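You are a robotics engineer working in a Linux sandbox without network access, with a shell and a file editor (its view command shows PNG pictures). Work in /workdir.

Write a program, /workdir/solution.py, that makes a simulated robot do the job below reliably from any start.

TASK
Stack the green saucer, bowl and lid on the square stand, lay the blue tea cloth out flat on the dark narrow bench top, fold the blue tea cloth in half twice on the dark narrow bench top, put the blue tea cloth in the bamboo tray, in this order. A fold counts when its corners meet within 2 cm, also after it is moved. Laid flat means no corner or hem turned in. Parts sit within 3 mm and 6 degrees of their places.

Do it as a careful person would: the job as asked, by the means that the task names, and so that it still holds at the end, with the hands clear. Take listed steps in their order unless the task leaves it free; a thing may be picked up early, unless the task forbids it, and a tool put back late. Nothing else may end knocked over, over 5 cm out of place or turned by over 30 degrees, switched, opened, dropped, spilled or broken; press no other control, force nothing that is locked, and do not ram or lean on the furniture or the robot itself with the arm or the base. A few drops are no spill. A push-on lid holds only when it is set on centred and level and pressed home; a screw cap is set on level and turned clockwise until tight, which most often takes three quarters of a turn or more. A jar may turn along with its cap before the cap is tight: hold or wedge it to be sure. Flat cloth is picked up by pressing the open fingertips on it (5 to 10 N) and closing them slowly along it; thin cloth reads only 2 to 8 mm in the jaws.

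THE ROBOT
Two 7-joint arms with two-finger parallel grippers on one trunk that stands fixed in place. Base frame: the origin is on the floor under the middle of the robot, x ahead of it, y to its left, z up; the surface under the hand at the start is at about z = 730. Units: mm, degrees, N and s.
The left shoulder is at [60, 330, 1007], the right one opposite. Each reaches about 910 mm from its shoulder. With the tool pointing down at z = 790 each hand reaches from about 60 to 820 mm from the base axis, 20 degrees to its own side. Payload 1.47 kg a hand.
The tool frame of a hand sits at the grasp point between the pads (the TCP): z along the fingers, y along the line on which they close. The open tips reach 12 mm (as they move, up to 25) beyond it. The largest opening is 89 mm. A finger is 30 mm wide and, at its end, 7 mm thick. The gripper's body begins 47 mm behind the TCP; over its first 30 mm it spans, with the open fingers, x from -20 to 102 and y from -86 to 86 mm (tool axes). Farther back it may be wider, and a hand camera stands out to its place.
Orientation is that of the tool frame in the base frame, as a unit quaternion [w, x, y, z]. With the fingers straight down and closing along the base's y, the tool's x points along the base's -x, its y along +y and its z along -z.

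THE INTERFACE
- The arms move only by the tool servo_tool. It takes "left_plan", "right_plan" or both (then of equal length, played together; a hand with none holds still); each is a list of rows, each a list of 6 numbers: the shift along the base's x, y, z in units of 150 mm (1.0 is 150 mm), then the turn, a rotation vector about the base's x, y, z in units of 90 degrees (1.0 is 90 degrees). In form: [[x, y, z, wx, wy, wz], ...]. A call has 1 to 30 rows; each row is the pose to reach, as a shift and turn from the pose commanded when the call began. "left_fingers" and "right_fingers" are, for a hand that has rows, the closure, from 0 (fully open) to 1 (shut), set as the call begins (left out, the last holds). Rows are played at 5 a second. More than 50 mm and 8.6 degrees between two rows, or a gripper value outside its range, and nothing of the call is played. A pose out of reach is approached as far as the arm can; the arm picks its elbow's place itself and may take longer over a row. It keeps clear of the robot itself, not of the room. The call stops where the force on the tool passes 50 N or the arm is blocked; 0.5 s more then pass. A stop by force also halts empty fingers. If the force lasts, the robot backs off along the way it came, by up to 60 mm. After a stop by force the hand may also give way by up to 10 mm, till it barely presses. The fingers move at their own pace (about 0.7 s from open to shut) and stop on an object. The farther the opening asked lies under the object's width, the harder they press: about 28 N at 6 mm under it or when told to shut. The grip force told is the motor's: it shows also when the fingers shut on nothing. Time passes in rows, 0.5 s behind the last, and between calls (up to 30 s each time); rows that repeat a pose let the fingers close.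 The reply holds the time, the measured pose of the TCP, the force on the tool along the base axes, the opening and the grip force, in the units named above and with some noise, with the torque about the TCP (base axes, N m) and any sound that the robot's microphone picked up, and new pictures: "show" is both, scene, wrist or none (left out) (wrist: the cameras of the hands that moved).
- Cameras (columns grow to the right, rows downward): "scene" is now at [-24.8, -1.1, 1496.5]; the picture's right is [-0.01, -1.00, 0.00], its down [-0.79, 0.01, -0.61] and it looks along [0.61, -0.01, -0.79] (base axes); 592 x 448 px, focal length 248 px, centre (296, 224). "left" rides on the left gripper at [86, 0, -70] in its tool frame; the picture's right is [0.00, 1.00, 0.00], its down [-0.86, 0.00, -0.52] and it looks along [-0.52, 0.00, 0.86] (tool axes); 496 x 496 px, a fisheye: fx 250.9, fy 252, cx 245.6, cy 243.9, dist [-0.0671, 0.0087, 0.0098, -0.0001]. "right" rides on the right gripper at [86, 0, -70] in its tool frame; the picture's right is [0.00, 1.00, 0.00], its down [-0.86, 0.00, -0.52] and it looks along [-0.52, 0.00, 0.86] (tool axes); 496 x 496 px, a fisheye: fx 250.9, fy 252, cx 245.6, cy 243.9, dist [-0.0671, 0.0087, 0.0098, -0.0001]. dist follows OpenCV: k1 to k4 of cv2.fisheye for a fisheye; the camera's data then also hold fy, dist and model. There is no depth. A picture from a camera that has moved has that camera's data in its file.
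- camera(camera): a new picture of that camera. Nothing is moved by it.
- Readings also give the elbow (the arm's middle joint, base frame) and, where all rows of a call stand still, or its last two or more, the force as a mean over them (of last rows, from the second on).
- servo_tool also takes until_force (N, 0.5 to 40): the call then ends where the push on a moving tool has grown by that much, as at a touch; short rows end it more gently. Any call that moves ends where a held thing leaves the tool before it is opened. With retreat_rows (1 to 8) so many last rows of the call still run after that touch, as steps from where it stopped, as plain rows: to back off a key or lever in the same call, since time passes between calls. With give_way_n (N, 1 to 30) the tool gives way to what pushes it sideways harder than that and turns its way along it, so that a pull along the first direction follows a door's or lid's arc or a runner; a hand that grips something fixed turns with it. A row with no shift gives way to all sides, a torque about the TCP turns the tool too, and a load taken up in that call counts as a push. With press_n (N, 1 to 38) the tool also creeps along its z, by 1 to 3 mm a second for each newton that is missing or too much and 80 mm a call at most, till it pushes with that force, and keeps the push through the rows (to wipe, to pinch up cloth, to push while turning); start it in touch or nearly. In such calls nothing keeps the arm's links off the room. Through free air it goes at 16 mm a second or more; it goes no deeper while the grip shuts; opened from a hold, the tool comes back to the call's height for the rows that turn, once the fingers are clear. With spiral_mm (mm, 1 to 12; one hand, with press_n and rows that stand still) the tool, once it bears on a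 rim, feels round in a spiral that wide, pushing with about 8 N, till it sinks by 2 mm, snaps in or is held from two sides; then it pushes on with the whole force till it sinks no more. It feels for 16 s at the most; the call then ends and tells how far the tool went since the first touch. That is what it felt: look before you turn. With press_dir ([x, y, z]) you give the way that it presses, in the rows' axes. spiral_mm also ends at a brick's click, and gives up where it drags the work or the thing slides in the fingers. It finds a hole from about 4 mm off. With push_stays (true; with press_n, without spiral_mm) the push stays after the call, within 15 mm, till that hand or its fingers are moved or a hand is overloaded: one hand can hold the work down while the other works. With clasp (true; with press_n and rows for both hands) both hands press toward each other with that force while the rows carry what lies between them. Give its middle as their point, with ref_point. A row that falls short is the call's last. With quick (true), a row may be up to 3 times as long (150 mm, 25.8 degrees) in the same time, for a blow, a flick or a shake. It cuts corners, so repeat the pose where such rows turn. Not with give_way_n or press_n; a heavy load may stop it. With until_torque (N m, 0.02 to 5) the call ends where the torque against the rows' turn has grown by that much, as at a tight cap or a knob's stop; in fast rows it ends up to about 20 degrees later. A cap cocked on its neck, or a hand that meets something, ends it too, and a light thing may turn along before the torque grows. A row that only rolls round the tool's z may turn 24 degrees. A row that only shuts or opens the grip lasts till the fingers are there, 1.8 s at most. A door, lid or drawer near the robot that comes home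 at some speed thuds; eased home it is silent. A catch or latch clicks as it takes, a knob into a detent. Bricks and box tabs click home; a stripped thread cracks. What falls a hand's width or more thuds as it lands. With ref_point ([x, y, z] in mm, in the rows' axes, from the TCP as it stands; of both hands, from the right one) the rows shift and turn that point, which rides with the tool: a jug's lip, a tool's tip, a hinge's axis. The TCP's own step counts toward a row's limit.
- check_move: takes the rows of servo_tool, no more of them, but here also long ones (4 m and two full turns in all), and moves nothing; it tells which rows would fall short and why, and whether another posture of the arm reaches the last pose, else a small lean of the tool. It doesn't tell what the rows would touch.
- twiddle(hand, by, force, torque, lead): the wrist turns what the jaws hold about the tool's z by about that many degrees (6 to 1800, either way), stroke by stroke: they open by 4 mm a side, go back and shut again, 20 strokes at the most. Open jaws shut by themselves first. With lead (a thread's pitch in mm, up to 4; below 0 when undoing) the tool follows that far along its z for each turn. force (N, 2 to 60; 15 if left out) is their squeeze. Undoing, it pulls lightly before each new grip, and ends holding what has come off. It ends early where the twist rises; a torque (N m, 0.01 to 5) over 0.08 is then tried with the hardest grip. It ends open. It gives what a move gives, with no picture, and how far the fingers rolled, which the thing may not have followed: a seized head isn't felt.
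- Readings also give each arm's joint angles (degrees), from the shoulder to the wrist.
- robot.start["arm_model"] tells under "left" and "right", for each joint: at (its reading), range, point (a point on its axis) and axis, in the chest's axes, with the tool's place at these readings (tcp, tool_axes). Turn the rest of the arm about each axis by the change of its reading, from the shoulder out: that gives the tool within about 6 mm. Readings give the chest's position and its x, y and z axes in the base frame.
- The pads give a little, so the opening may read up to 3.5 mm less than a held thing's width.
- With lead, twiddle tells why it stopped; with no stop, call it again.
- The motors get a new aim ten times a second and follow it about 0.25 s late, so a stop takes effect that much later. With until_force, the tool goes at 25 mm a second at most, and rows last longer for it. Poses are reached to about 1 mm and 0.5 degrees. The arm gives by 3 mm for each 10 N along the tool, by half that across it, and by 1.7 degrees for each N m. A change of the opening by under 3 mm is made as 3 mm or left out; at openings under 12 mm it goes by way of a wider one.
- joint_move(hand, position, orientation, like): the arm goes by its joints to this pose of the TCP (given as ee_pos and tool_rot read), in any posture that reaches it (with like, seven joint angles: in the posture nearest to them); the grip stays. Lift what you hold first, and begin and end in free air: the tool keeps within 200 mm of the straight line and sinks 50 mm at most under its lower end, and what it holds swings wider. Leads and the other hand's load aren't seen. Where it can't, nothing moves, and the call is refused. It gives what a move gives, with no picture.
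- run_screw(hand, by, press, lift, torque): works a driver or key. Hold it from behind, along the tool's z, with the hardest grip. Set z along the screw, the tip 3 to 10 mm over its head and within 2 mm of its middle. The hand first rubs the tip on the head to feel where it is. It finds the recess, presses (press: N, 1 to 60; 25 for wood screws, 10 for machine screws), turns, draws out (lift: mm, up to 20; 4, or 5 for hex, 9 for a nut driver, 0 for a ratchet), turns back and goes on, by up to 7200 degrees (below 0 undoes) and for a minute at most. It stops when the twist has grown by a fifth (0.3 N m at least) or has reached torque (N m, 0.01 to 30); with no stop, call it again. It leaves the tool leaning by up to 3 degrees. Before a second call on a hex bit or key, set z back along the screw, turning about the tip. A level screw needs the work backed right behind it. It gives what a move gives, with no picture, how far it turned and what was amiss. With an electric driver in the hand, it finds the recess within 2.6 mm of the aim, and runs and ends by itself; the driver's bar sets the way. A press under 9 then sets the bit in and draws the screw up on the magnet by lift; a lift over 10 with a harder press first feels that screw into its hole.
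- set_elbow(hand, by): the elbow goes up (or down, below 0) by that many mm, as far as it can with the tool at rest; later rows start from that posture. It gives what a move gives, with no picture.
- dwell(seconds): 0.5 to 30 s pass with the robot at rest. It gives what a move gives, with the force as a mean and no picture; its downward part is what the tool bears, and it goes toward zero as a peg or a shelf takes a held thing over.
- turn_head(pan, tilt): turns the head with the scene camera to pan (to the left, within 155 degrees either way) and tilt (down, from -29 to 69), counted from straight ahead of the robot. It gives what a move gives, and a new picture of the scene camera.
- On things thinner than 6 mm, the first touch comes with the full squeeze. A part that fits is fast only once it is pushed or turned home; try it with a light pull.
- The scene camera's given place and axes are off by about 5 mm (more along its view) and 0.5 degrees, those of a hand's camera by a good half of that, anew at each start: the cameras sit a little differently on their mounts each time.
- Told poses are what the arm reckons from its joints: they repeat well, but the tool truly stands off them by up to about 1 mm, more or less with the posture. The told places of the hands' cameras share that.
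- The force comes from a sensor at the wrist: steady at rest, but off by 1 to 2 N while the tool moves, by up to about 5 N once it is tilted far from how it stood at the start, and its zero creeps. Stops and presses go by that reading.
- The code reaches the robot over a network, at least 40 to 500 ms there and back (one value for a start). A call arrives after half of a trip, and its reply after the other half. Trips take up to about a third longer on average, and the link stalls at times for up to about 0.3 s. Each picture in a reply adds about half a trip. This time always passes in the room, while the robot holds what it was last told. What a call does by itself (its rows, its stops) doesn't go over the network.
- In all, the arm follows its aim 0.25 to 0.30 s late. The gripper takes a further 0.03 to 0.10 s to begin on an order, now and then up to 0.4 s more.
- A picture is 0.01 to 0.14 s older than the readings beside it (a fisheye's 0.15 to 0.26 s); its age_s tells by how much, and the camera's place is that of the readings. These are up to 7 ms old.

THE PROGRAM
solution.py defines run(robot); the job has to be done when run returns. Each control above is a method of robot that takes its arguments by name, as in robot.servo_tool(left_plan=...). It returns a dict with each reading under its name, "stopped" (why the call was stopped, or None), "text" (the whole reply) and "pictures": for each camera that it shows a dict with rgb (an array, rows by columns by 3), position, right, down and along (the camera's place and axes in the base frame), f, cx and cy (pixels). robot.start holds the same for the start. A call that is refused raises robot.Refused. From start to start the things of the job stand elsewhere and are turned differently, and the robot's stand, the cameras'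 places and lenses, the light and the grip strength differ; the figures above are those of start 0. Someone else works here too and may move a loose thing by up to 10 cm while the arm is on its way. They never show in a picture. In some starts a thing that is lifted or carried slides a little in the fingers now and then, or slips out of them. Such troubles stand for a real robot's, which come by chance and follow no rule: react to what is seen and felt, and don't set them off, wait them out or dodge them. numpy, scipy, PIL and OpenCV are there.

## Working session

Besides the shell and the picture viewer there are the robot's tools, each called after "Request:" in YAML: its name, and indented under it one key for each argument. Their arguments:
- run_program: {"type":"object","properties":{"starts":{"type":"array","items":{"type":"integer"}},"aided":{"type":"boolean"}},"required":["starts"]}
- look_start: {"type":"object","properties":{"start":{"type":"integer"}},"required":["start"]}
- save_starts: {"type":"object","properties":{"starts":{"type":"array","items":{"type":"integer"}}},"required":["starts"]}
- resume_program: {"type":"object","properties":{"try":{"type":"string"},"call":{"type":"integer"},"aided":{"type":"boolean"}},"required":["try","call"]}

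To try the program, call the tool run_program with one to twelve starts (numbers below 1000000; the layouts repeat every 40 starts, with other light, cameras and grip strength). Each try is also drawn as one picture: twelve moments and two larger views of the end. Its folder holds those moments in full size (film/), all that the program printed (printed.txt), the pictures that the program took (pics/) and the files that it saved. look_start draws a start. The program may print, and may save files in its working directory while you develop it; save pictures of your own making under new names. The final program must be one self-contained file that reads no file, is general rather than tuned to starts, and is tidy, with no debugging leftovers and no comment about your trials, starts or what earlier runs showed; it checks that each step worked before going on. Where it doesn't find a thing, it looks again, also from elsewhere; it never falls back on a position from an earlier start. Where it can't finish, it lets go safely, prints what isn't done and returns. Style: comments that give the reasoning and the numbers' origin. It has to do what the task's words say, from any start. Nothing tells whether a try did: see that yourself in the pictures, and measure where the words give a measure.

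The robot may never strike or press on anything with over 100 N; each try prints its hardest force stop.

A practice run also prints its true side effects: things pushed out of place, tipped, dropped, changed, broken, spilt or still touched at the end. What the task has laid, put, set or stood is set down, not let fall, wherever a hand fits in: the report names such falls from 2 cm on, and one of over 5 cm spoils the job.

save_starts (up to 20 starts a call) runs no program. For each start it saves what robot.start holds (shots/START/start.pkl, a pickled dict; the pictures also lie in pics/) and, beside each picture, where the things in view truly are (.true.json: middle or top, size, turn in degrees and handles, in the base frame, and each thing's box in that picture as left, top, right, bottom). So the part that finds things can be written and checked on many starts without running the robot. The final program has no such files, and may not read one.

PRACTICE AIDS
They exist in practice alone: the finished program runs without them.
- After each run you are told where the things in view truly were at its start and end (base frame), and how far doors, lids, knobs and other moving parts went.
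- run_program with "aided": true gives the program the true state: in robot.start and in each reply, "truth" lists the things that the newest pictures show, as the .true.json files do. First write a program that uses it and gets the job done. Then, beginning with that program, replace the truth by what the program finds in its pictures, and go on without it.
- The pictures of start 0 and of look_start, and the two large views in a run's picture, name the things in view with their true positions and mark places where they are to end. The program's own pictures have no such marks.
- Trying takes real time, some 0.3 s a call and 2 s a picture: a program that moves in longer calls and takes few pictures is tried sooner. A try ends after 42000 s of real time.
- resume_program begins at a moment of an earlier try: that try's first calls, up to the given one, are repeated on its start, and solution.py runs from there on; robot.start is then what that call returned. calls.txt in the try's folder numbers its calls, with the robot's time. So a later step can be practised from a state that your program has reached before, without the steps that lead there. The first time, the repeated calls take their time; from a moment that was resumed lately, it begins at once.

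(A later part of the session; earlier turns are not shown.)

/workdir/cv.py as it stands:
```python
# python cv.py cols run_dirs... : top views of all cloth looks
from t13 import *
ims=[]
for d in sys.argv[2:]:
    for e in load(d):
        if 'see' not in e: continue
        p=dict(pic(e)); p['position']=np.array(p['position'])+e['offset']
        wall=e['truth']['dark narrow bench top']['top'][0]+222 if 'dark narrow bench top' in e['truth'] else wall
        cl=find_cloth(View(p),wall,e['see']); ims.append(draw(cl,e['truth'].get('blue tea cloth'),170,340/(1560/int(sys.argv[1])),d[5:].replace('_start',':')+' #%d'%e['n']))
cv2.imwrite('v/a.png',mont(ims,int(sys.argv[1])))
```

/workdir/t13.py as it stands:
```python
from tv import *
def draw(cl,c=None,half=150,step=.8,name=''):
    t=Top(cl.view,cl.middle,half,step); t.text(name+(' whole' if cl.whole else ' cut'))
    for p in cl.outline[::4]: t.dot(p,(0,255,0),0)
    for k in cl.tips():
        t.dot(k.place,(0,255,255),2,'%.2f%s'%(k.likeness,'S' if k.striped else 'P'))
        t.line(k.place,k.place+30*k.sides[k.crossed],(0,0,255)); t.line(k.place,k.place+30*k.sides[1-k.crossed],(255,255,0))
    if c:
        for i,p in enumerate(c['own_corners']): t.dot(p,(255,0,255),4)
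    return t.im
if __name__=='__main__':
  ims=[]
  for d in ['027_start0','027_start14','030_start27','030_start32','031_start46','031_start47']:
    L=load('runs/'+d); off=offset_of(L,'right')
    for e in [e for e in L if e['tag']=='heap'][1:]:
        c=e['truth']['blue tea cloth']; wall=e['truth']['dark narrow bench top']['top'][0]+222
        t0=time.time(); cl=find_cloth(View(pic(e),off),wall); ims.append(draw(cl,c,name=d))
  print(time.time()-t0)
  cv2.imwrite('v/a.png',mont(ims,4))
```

```bash
cd /workdir && cat runs/041_*/dev.txt | cut -c1-170; python cv.py 6 runs/041_*
```

```text
edge 308 offset {'left': array([-1.2, -1.7,  2.6]), 'right': array([2.8, 3.1, 1.1])} calls 24
 #26 see     gap 88.8 88.8 | 522,-42,1 506,76,2 651,80,1 545,-110,1 top52 op0.32 | d 157 190 w 209 115 dent 36.2
pairs 2.64/28 1.71/26 1.57/-0 1.39/24
 #34 see     gap 39.6 88.8 | 451,-28,1 409,95,2 578,85,1 473,-82,1 top43 op0.31 | d 207 150 w 105 198 dent 26.2
pairs 1.94/23 1.93/42 1.91/27 1.12/36
  take [430.  37. 259.] [ 549.   39. -191.]
 #43 pinched gap 7.6 2.4 | 446,-29,3 401,93,2 579,69,1 469,-78,1 top42 op0.29 
   [44] left hand out of reach, approached as far as the arm can: row 4 (row 4: the arm would meet the other arm; short by 13.0 mm and 0.0 degrees)
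 #53 see     gap 40.0 40.5 | 566,-49,4 467,4,2 520,52,9 597,-73,1 top59 op0.24 | d 138 189 w 124 134 dent 20.1
pairs 1.76/36 1.75/45 1.66/14 1.50/30
 #61 see     gap 40.0 40.5 | 494,-56,1 400,19,3 465,66,3 560,-74,4 top53 op0.24 | d 187 185 w 144 73 dent 31.0
pairs 2.05/7 1.73/41 1.66/7 1.51/26
  take [573. -21. 152.] [ 434.   58. -202.]
   [63] right hand out of reach, approached as far as the arm can: row 11 (row 11: the arm would meet the other arm; short by 32.0 mm and 1.0 degrees)
   [64] right hand out of reach, approached as far as the arm can: row 1 (row 1: the arm would meet the other arm; short by 37.0 mm and 1.0 degrees)
 #70 see     gap 40.0 40.5 | 494,-56,1 400,19,3 465,66,3 560,-74,4 top53 op0.24 | d 187 187 w 147 77 dent 32.6
pairs 1.94/11 1.71/6 1.64/42 1.54/24
  take [570. -19. 151.] [ 435.   57. -203.]
   [72] right hand out of reach, approached as far as the arm can: row 10 (row 10: the arm would meet the other arm; short by 21.0 mm and 0.0 degrees)
   [73] right hand out of reach, approached as far as the arm can: row 1 (row 1: the arm would meet the other arm; short by 34.0 mm and 0.0 degrees)
 #79 see     gap 40.0 40.5 | 494,-56,1 400,19,3 465,66,3 560,-74,4 top53 op0.24 | d 188 187 w 148 76 dent 32.5
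pairs 1.93/13 1.71/7 1.57/30 1.53/23
  take [568. -18. 144.] [ 435.   57. -203.]
   [81] right hand out of reach, approached as far as the arm can: row 10 (row 10: the arm would meet the other arm; short by 18.0 mm and 0.0 degrees)
   [82] right hand out of reach, approached as far as the arm can: row 1 (row 1: the arm would meet the other arm; short by 34.0 mm and 0.0 degrees)
 #88 see     gap 40.0 40.5 | 494,-56,1 400,19,3 465,66,3 560,-74,4 top53 op0.24 | d 193 184 w 144 70 dent 31.0
pairs 1.90/13 1.67/6 1.56/33 1.53/23
  take [569. -18. 143.] [ 434.   58. -202.]
   [90] right hand out of reach, approached as far as the arm can: row 10 (row 10: the arm would meet the other arm; short by 17.0 mm and 0.0 degrees)
   [91] right hand out of reach, approached as far as the arm can: row 1 (row 1: the arm would meet the other arm; short by 33.0 mm and 0.0 degrees)
 #97 see     gap 40.0 40.5 | 494,-56,1 400,19,3 465,66,3 560,-74,4 top53 op0.24 | d 187 188 w 147 78 dent 33.0
pairs 1.95/12 1.68/45 1.54/24 0.85/28
  take [570. -18. 152.] [ 434.   58. -202.]
   [99] right hand out of reach, approached as far as the arm can: row 10 (row 10: the arm would meet the other arm; short by 17.0 mm and 0.0 degrees)
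   [100] right hand out of reach, approached as far as the arm can: row 1 (row 1: the arm would meet the other arm; short by 33.0 mm and 0.0 degrees)
 #106 see     gap 40.0 40.5 | 494,-56,1 400,19,3 465,66,3 560,-74,4 top53 op0.24 | d 187 187 w 147 76 dent 31.9
pairs 1.96/12 1.71/43 1.69/8 1.53/23
  take [569. -18. 144.] [ 434.   58. -202.]
   [108] right hand out of reach, approached as far as the arm can: row 10 (row 10: the arm would meet the other arm; short by 16.0 mm and 0.0 degrees)
   [109] right hand out of reach, approached as far as the arm can: row 1 (row 1: the arm would meet the other arm; short by 33.0 mm and 0.0 degrees)
 #115 see     gap 40.0 40.5 | 494,-56,1 400,19,3 465,66,3 560,-74,4 top53 op0.24 | d 186 188 w 148 79 dent 32.9
pairs 1.93/13 1.72/7 1.58/29 1.56/21
  take [569. -18. 143.] [ 435.   57. -203.]
   [117] right hand out of reach, approached as far as the arm can: row 10 (row 10: the arm would meet the other arm; short by 17.0 mm and 0.0 degrees)
   [118] right hand out of reach, approached as far as the arm can: row 1 (row 1: the arm would meet the other arm; short by 33.0 mm and 0.0 degrees)
 #124 see     gap 40.0 40.5 | 494,-56,1 400,19,3 465,66,3 560,-74,4 top53 op0.24 | d 187 187 w 148 78 dent 33.4
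pairs 1.96/11 1.70/44 1.68/8 1.53/24
  take [570. -19. 143.] [ 434.   57. -202.]
   [126] right hand out of reach, approached as far as the arm can: row 10 (row 10: the arm would meet the other arm; short by 17.0 mm and 0.0 degrees)
   [127] right hand out of reach, approached as far as the arm can: row 1 (row 1: the arm would meet the other arm; short by 33.0 mm and 0.0 degrees)
 #133 see     gap 40.0 40.5 | 494,-56,1 400,19,3 465,66,3 560,-74,4 top53 op0.24 | d 188 188 w 147 77 dent 33.2
pairs 1.93/13 1.70/7 1.61/38 1.56/21
  take [568. -18. 146.] [ 435.   57. -203.]
   [135] right hand out of reach, approached as far as the arm can: row 10 (row 10: the arm would meet the other arm; short by 18.0 mm and 0.0 degrees)
   [136] right hand out of reach, approached as far as the arm can: row 1 (row 1: the arm would meet the other arm; short by 34.0 mm and 0.0 degrees)
 #142 see     gap 40.0 40.5 | 494,-56,1 400,19,3 465,66,3 560,-74,4 top53 op0.24 | d 183 188 w 147 82 dent 33.2
pairs 1.99/10 1.70/43 1.70/6 1.54/22
  take [572. -20. 151.] [ 435.   57. -203.]
   [144] right hand out of reach, approached as far as the arm can: row 10 (row 10: the arm would meet the other arm; short by 18.0 mm and 0.0 degrees)
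   [145] right hand out of reach, approached as far as the arm can: row 1 (row 1: the arm would meet the other arm; short by 33.0 mm and 0.0 degrees)
 #151 see     gap 40.0 40.5 | 494,-56,1 400,19,3 465,66,3 560,-74,4 top53 op0.24 | d 192 184 w 144 71 dent 30.4
pairs 1.93/12 1.71/8 1.58/35 1.56/22
  take [570. -18. 143.] [ 435.   58. -202.]
   [153] right hand out of reach, approached as far as the arm can: row 10 (row 10: the arm would meet the other arm; short by 17.0 mm and 0.0 degrees)
   [154] right hand out of reach, approached as far as the arm can: row 1 (row 1: the arm would meet the other arm; short by 33.0 mm and 0.0 degrees)
 #160 see     gap 40.0 40.5 | 494,-56,1 400,19,3 465,66,3 560,-74,4 top53 op0.24 | d 186 188 w 147 79 dent 33.0
pairs 1.88/14 1.68/6 1.61/43 1.52/23
  take [483.  49.  82.] [ 458.  -12. -112.]
   [162] stopped in row 14 (left hand): the force on the tool passed its limit at 51 N (the readings are from after the stop) (hand on the other arm); the commanded pose 
   [164] left hand out of reach, approached as far as the arm can: row 6 (row 6: the arm would meet the other arm; short by 13.0 mm and 0.0 degrees)
 #168 see     gap 40.0 40.5 | 494,-56,1 400,19,3 465,66,3 560,-74,4 top53 op0.24 | d 192 185 w 144 70 dent 30.2
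pairs 1.99/11 1.72/6 1.69/40 1.57/21
  take [570. -19. 144.] [ 434.   58. -201.]
   [170] right hand out of reach, approached as far as the arm can: row 11 (row 11: the arm would meet the other arm; short by 28.0 mm and 5.0 degrees)
   [171] right hand out of reach, approached as far as the arm can: row 1 (row 1: the arm would meet the other arm; short by 37.0 mm and 7.0 degrees)
 #177 see     gap 40.0 40.5 | 494,-56,1 400,19,3 465,66,3 560,-74,4 top53 op0.24 | d 193 184 w 145 71 dent 31.3
pairs 1.99/12 1.70/6 1.63/33 1.54/23
  take [569. -18. 144.] [ 434.   58. -202.]
   [179] right hand out of reach, approached as far as the arm can: row 11 (row 11: the arm would meet the other arm; short by 19.0 mm and 1.0 degrees)
   [180] right hand out of reach, approached as far as the arm can: row 1 (row 1: the arm would meet the other arm; short by 34.0 mm and 2.0 degrees)
 #186 see     gap 40.0 40.5 | 494,-56,1 400,19,3 465,66,3 560,-74,4 top53 op0.24 | d 191 185 w 144 70 dent 29.6
pairs 1.99/11 1.54/23 1.19/7 1.12/34
  take [570. -18. 143.] [ 434.   58. -202.]
   [188] right hand out of reach, approached as far as the arm can: row 10 (row 10: the arm would meet the other arm; short by 17.0 mm and 0.0 degrees)
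   [189] right hand out of reach, approached as far as the arm can: row 1 (row 1: the arm would meet the other arm; short by 33.0 mm and 1.0 degrees)
 #195 see     gap 40.0 40.5 | 494,-56,1 400,19,3 465,66,3 560,-74,4 top53 op0.24 | d 192 185 w 145 71 dent 31.9
pairs 1.89/12 1.71/7 1.63/45 1.51/24
  take [569. -18. 152.] [ 434.   58. -202.]
   [197] right hand out of reach, approached as far as the arm can: row 10 (row 10: the arm would meet the other arm; short by 17.0 mm and 0.0 degrees)
   [198] right hand out of reach, approached as far as the arm can: row 1 (row 1: the arm would meet the other arm; short by 33.0 mm and 0.0 degrees)
 #204 see     gap 40.0 40.5 | 494,-56,1 400,19,3 465,66,3 560,-74,4 top53 op0.24 | d 187 187 w 147 76 dent 32.6
pairs 1.92/13 1.70/6 1.63/45 1.52/24
  take [483.  48.  83.] [ 458.  -12. -112.]
   [206] stopped in row 14 (right hand): the force on the tool passed its limit at 51 N (the readings are from after the stop) (hand on the other arm); the commanded pose
   [208] stopped in row 6 (left hand): the arm was blocked (hand on the other arm); the commanded pose is now the measured one
 #212 see     gap 40.0 40.5 | 494,-56,1 400,19,3 465,66,3 560,-74,4 top53 op0.24 | d 186 187 w 147 77 dent 32.4
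pairs 1.96/12 1.68/7 1.62/36 1.55/23
  take [569. -18. 143.] [ 435.   58. -202.]
   [214] right hand out of reach, approached as far as the arm can: row 11 (row 11: the arm would meet the other arm; short by 41.0 mm and 8.0 degrees)
   [215] right hand out of reach, approached as far as the arm can: row 1 (row 1: the arm would meet the other arm; short by 32.0 mm and 6.0 degrees)
 #221 see     gap 40.0 40.5 | 494,-56,1 400,19,3 465,66,3 560,-74,4 top53 op0.24 | d 186 188 w 148 77 dent 33.1
pairs 1.97/10 1.68/6 1.64/37 1.48/28
  take [572. -19. 151.] [ 435.   57. -203.]
   [223] right hand out of reach, approached as far as the arm can: row 11 (row 11: the arm would meet the other arm; short by 29.0 mm and 2.0 degrees)
   [224] right hand out of reach, approached as far as the arm can: row 1 (row 1: the arm would meet the other arm; short by 36.0 mm and 3.0 degrees)
 #230 see     gap 40.0 40.5 | 494,-56,1 400,19,3 465,66,3 560,-74,4 top53 op0.24 | d 190 185 w 146 72 dent 32.1
pairs 2.01/8 1.79/44 1.71/6 0.94/26
  take [573. -21. 152.] [ 435.   57. -202.]
   [232] right hand out of reach, approached as far as the arm can: row 10 (row 10: the arm would meet the other arm; short by 23.0 mm and 0.0 degrees)
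   [233] right hand out of reach, approached as far as the arm can: row 1 (row 1: the arm would meet the other arm; short by 35.0 mm and 1.0 degrees)
 #239 see     gap 40.0 40.5 | 494,-56,1 400,19,3 465,66,3 560,-74,4 top53 op0.24 | d 188 187 w 147 77 dent 32.7
pairs 1.99/9 1.73/45 1.69/11 1.54/25
  take [571. -20. 152.] [ 434.   57. -202.]
   [241] right hand out of reach, approached as far as the arm can: row 10 (row 10: the arm would meet the other arm; short by 23.0 mm and 0.0 degrees)
   [242] right hand out of reach, approached as far as the arm can: row 1 (row 1: the arm would meet the other arm; short by 35.0 mm and 0.0 degrees)
edge 301 offset {'left': array([ 0.4, -1.7, -2.7]), 'right': array([ 1.8,  1.9, -2.4])} calls 24
 #26 see     gap 89.0 89.0 | 526,-46,3 513,74,1 614,91,1 568,-135,1 top60 op0.35 | d 177 160 w 239 111 dent 28.3
pairs 2.71/5 1.74/36 1.35/-0 1.18/-0
  take [580.  53. 298.] [ 556.  -82. -317.]
 #36 pinched gap 1.9 1.9 | 534,-52,1 512,74,1 586,85,3 559,-130,1 top60 op0.32 
 #38 taut    gap 1.9 1.9 | 458,-140,63 428,113,68 463,137,250 461,-139,228 top281 op0.11 
 #47 see     gap 30.1 30.1 | 329,-150,4 328,119,2 526,133,1 536,-137,1 top23 op0.73 | d 211 206 w 273 282 dent 7.6
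 #57 see     gap 0.0 0.0 | 331,-149,4 328,119,2 595,139,1 601,-135,1 top10 op0.97 | d 281 270 w 274 281 dent 6.2
 #67 see     gap 0.0 0.0 | 335,-152,4 329,118,2 594,140,1 611,-135,1 top7 op0.98 | d 277 278 w 276 280 dent 4.3
 #75 pinched gap 1.9 1.9 | 352,-154,3 344,119,2 580,141,1 595,-136,1 top15 op0.88 
 #76 up      gap 1.9 1.9 | 431,-144,41 437,126,44 449,139,45 436,-136,40 top179 op0.08 PAIRS 9 18 
 #78 drawn   gap 1.9 1.9 | 351,-145,5 354,126,3 355,140,1 350,-138,3 top24 op0.50 PAIRS 7 14 
 #83 see     gap 26.9 26.9 | 351,-145,5 354,126,3 355,140,1 350,-137,3 top9 op0.51 PAIRS 8 14 | d 141 142 w 287 277 dent 6.1
 #92 pinched gap 26.9 10.2 | 351,-123,5 354,109,3 357,126,1 350,-117,3 top31 op0.44 PAIRS 6 17 
 #93 up      gap 26.9 9.3 | 407,-51,42 388,-45,54 356,113,1 477,-58,3 top181 op0.18 
 #95 drawn   gap 26.9 9.6 | 355,-45,1 368,-57,1 267,1,-34 455,-2,1 top45 op0.30 
 #100 see     gap 26.9 26.2 | 355,-46,1 367,-58,1 268,1,-36 454,-2,2 top44 op0.31 | d 163 201 w 108 151 dent 21.3
 #108 pinched gap 26.9 3.8 | 368,-59,1 382,-70,1 276,4,-35 456,-9,0 top38 op0.29 
 #109 curve   gap 26.9 1.9 | 439,-24,1 429,-39,1 471,87,1 493,-107,1 top39 op0.29 
 #110 in      gap 26.9 1.9 | 437,-225,1 428,-239,26 476,-106,1 504,-249,3 top45 op0.29 
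 #116 see     gap 26.9 46.1 | 433,-222,1 425,-240,6 465,-115,1 504,-249,3 top42 op0.32 | d 170 132 w 217 150 dent 31.3
```

View /workdir/v/a.png

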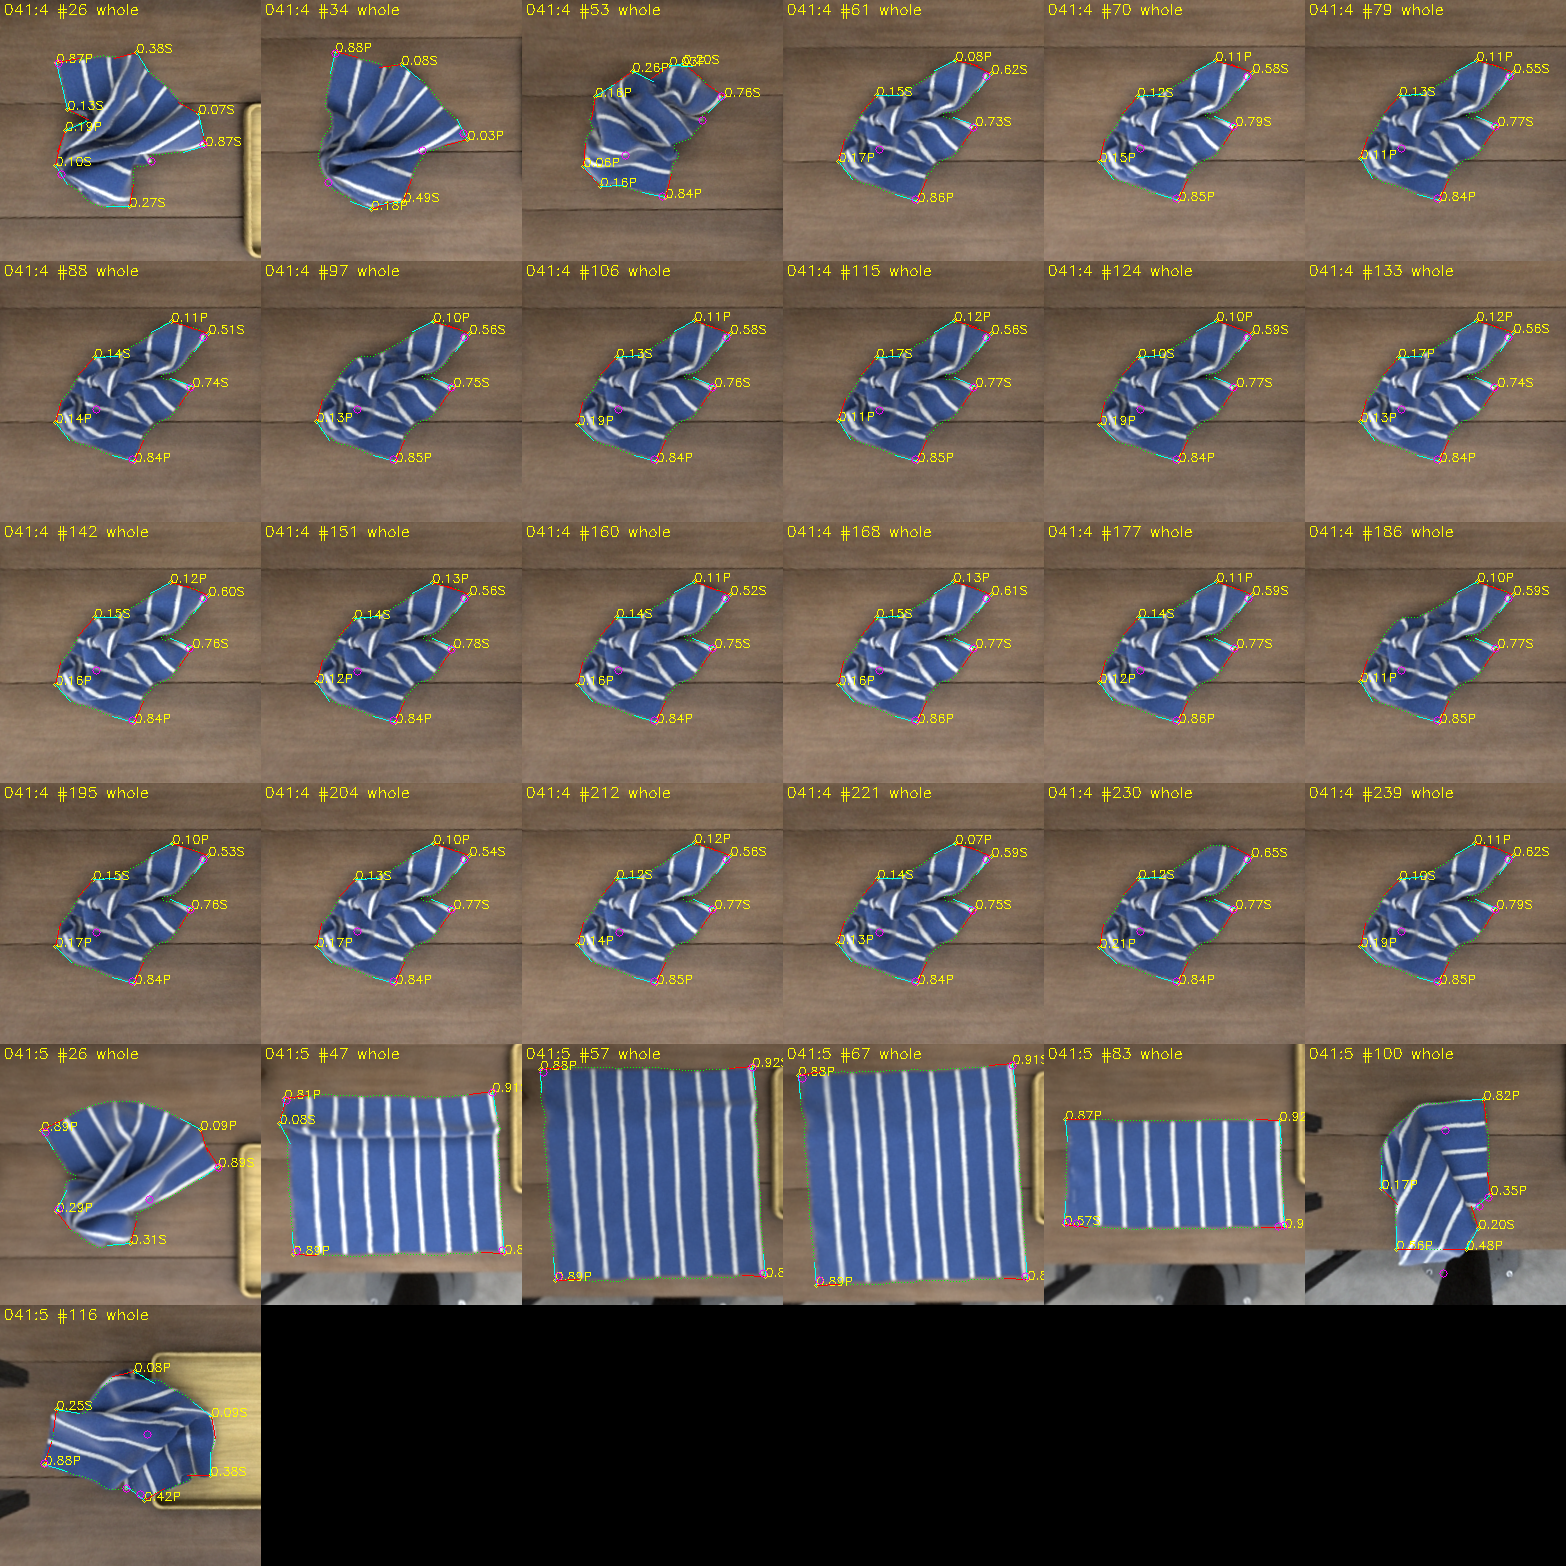

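```bash
cd /workdir && ls && wc -l src/*.py dev/*.py && cat mk.sh && cat src/a_core.py
```

```text
__pycache__
cv.py
dev
kin.py
last.sh
lay.py
mk.sh
mont.py
pics
pr.sh
runs
shots
show.py
sm.sh
solution.py
src
start0
t10.py
t11.py
t12.py
t13.py
t14.py
t2.py
t3.py
t4.py
t5.py
t6.py
t7.py
t8.py
t9.py
tab.py
tv.py
v
   188 src/a_core.py
   121 src/b_view.py
   128 src/c_find.py
   130 src/d_cloth.py
   140 src/e_bench.py
   196 src/f_stack.py
   140 src/g_hands.py
   175 src/h_spread.py
    78 src/i_fold.py
    79 src/z_log.py
   106 dev/base0.py
    44 dev/c1.py
    18 dev/c2.py
    13 dev/c3.py
    32 dev/c4.py
    10 dev/c5.py
    13 dev/c6.py
    41 dev/c7.py
    14 dev/c8.py
    69 dev/c9.py
    16 dev/e1.py
    23 dev/e10.py
    21 dev/e11.py
    20 dev/e12.py
    11 dev/e13.py
    17 dev/e14.py
    14 dev/e15.py
    20 dev/e16.py
    23 dev/e17.py
    19 dev/e18.py
    17 dev/e19.py
    24 dev/e2.py
    19 dev/e3.py
    13 dev/e4.py
    12 dev/e5.py
    25 dev/e6.py
    22 dev/e7.py
    16 dev/e8.py
    32 dev/e9.py
  2099 total
#!/bin/bash
# mk.sh NAME [run_dir call]
cat src/[a-y]_*.py src/z_log.py dev/$1.py > solution.py
if [ -n "$2" ]; then python3 - >> solution.py <<P
import pickle,json
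s=pickle.load(open('runs/$2/states.pkl','rb'))[$3]; s['n']=$3
print('STATE='+json.dumps(s,default=float))
P
else echo "STATE=None" >> solution.py; fi
python3 -m py_compile solution.py
"""Stack a tea set, then spread, fold and put away a tea cloth.

Lengths are in mm, angles in degrees and forces in N, all in the base frame.
"""
from typing import NamedTuple

import cv2
import numpy as np
from scipy import ndimage
from scipy.optimize import least_squares, minimize
from scipy.spatial.transform import Rotation

HANDS = ("left", "right")
SIDE = {"left": 1, "right": -1}
SHOULDER = {"left": np.array([60.0, 330.0]), "right": np.array([60.0, -330.0])}
BENCH_Z = 730.0
BENCH_DEPTH = 447.0         # from the front edge to the wall behind
MAX_GAP = 89.0
TIP = 25.0                  # nearly shut fingertips end this far beyond the TCP
CAMERA = (86.0, 0.0, -70.0)  # in the tool frame
UPRIGHT_REACH = 700.0       # from the shoulder with the tool upright: 649 of arm + 76 of wrist, less a reserve
WRIST_HEIGHT = 272.0        # from the fingertips back to the wrist's bend


class Failed(Exception):
    """A step could not be done; the message says which and why."""


def unit(angle):
    """Level unit vector at this bearing."""
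    return np.array([np.cos(np.radians(angle)), np.sin(np.radians(angle))])


def bearing(vector):
    return float(np.degrees(np.arctan2(vector[1], vector[0])))


def wrap(angle, period=360.0):
    return (angle + period / 2) % period - period / 2


def norm(vector):
    return np.linalg.norm(vector, axis=-1)


# ---------------------------------------------------------------- moving the arms

def pose(xy, z, yaw, lean=(0.0, 0.0)):
    """A hand's pose: the point between the fingertips, the yaw and the lean.

    At yaw 0 the jaws close along y and the camera is on the robot's side. Yaw
    is not wrapped, so a move turns the way that the last joint allows. Lean is
    a level vector: where the fingers point, and by how many degrees.
    """
    return np.array([xy[0], xy[1], z, yaw, lean[0], lean[1]], float)


def raised(p, by):
    return p + [0, 0, by, 0, 0, 0]


def axes_of(p):
    """The tool's axes, as columns, at this pose."""
    turn = Rotation.from_rotvec([p[5], -p[4], 0], degrees=True) * Rotation.from_euler("z", p[3], degrees=True)
    return turn.as_matrix() @ np.diag([-1.0, 1.0, -1.0])


def tcp_of(p):
    return p[:3] - TIP * axes_of(p)[:, 2]


def yaw_range(hand, xy):
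    """Yaws that the last joint allows: all but those that point the camera at the shoulder."""
    out = bearing(np.asarray(xy) - SHOULDER[hand])
    return (out + 12, out + 348) if hand == "left" else (out - 348, out - 12)


def lean_to_reach(hand, xy, z=BENCH_Z):
    """The least outward lean that brings this point into reach."""
    out = np.asarray(xy) - SHOULDER[hand]
    # A raised wrist leaves less of the arm's 649 mm for the level reach.
    lost = 649 - np.sqrt(max(649 ** 2 - (z + WRIST_HEIGHT - 1007) ** 2, 0))
    missing = max(norm(out) + lost - UPRIGHT_REACH, 0)
    return out / norm(out) * np.degrees(np.arcsin(min(missing / (WRIST_HEIGHT - 25), 0.6)))


def within_reach(hand, p):
    """The pose, leaned outward as much more as it takes to reach it."""
    need = lean_to_reach(hand, p[:2], p[2])
    if not need.any():
        return p
    out = need / norm(need)
    return pose(p, p[2], p[3], p[4:] + out * max(norm(need) - p[4:] @ out, 0))


class Arms:
    """Moves the hands through lists of poses and keeps the newest readings."""

    def __init__(self, robot):
        self.robot = robot
        self.readings = dict(robot.start)
        self.at = {}
        for hand in HANDS:
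            # The last joint's sign tells at which end of its range the hand starts.
            wound = self.readings[hand + "_joint angles"][6] > 0
            self.at[hand] = pose((0, 0), 0, 360.0 * SIDE[hand] * wound)
            self.sync(hand)

    def gap(self, hand):
        return self.readings[hand + "_finger_gap"]

    def push(self, hand):
        """Upward force on the tool."""
        return self.readings[hand + "_contact_force"][2]

    def axes(self, hand):
        w, x, y, z = self.readings[hand + "_tool_rot"]
        return Rotation.from_quat([x, y, z, w]).as_matrix()

    def measured(self, hand):
        axes = self.axes(hand)
        level = axes[:2, 2]
        lean = level / max(norm(level), 1e-9) * np.degrees(np.arccos(np.clip(-axes[2, 2], -1, 1)))
        upright = Rotation.from_rotvec([lean[1], -lean[0], 0], degrees=True).inv().as_matrix() @ axes
        yaw = self.at[hand][3] + wrap(bearing(-upright[:2, 0]) - self.at[hand][3])
        tip = np.array(self.readings[hand + "_ee_pos"]) + TIP * axes[:, 2]
        return pose(tip, tip[2], yaw, lean)

    def sync(self, hand):
        self.at[hand] = self.measured(hand)

    def _rows(self, ways, step):
        """Cut the ways into rows within the limits of 50 mm and 8.6 degrees, the hands in step."""
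        rows = {hand: [] for hand in ways}
        last = {hand: self.at[hand] for hand in ways}
        for targets in zip(*ways.values()):
            count = 1
            for hand, target in zip(ways, targets):
                change = target - last[hand]
                turn = abs(change[3]) + norm(change[4:])
                count = max(count, np.ceil(norm(change[:3]) / step), np.ceil(turn / 8.2))
            for hand, target in zip(ways, targets):
                rows[hand] += list(np.linspace(last[hand], target, int(count) + 1)[1:])
                last[hand] = target
        return rows

    def _plan(self, hand, rows):
        origin, axes = tcp_of(self.at[hand]), axes_of(self.at[hand])
        return [[*((tcp_of(p) - origin) / 150).tolist(),
                 *(Rotation.from_matrix(axes_of(p) @ axes.T).as_rotvec(degrees=True) / 90).tolist()] for p in rows]

    def move(self, ways, step=40.0, gap=None, hold=0, **options):
        """Play {hand: [poses]} at `step` mm a row. Returns why it ended early, or None."""
        rows = self._rows(ways, step)
        rows = {hand: r + r[-1:] * hold for hand, r in rows.items()}
        while any(rows.values()):
            # A rotation vector can't tell a turn of over half a circle, so long turns take more calls.
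            count = min(sum(abs(p[3] - self.at[hand][3]) < 150 for p in r[:30]) for hand, r in rows.items())
            call = dict(options)
            for hand in rows:
                call[hand + "_plan"] = self._plan(hand, rows[hand][:count])
                if gap is not None:
                    call[hand + "_fingers"] = float(np.clip(1 - gap / MAX_GAP, 0, 1))
            reply = self.robot.servo_tool(**call)
            self.readings.update(reply)
            gap = None
            trouble = reply["stopped"] or ("out of reach" if "out of reach" in reply["text"] else None)
            for hand in rows:
                self.at[hand], rows[hand] = rows[hand][count - 1], rows[hand][count:]
                if trouble or "press_n" in options:
                    self.sync(hand)
            if trouble:
                return trouble
        return None

    def go(self, hand, *poses, **options):
        return self.move({hand: list(poses)}, **options)

    def stay(self, hands, rows, **options):
        return self.move({hand: [self.at[hand]] for hand in hands}, hold=rows - 1, **options)

    def settle_posture(self, hand, target, like):
        """Go to a pose by the joints, so that all later moves begin from a known elbow and wrist."""
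        x, y, z, w = Rotation.from_matrix(axes_of(target)).as_quat()
        self.readings.update(self.robot.joint_move(
            hand=hand, position=tcp_of(target).tolist(), orientation=[w, x, y, z], like=like))
        self.at[hand] = target
        self.sync(hand)
```

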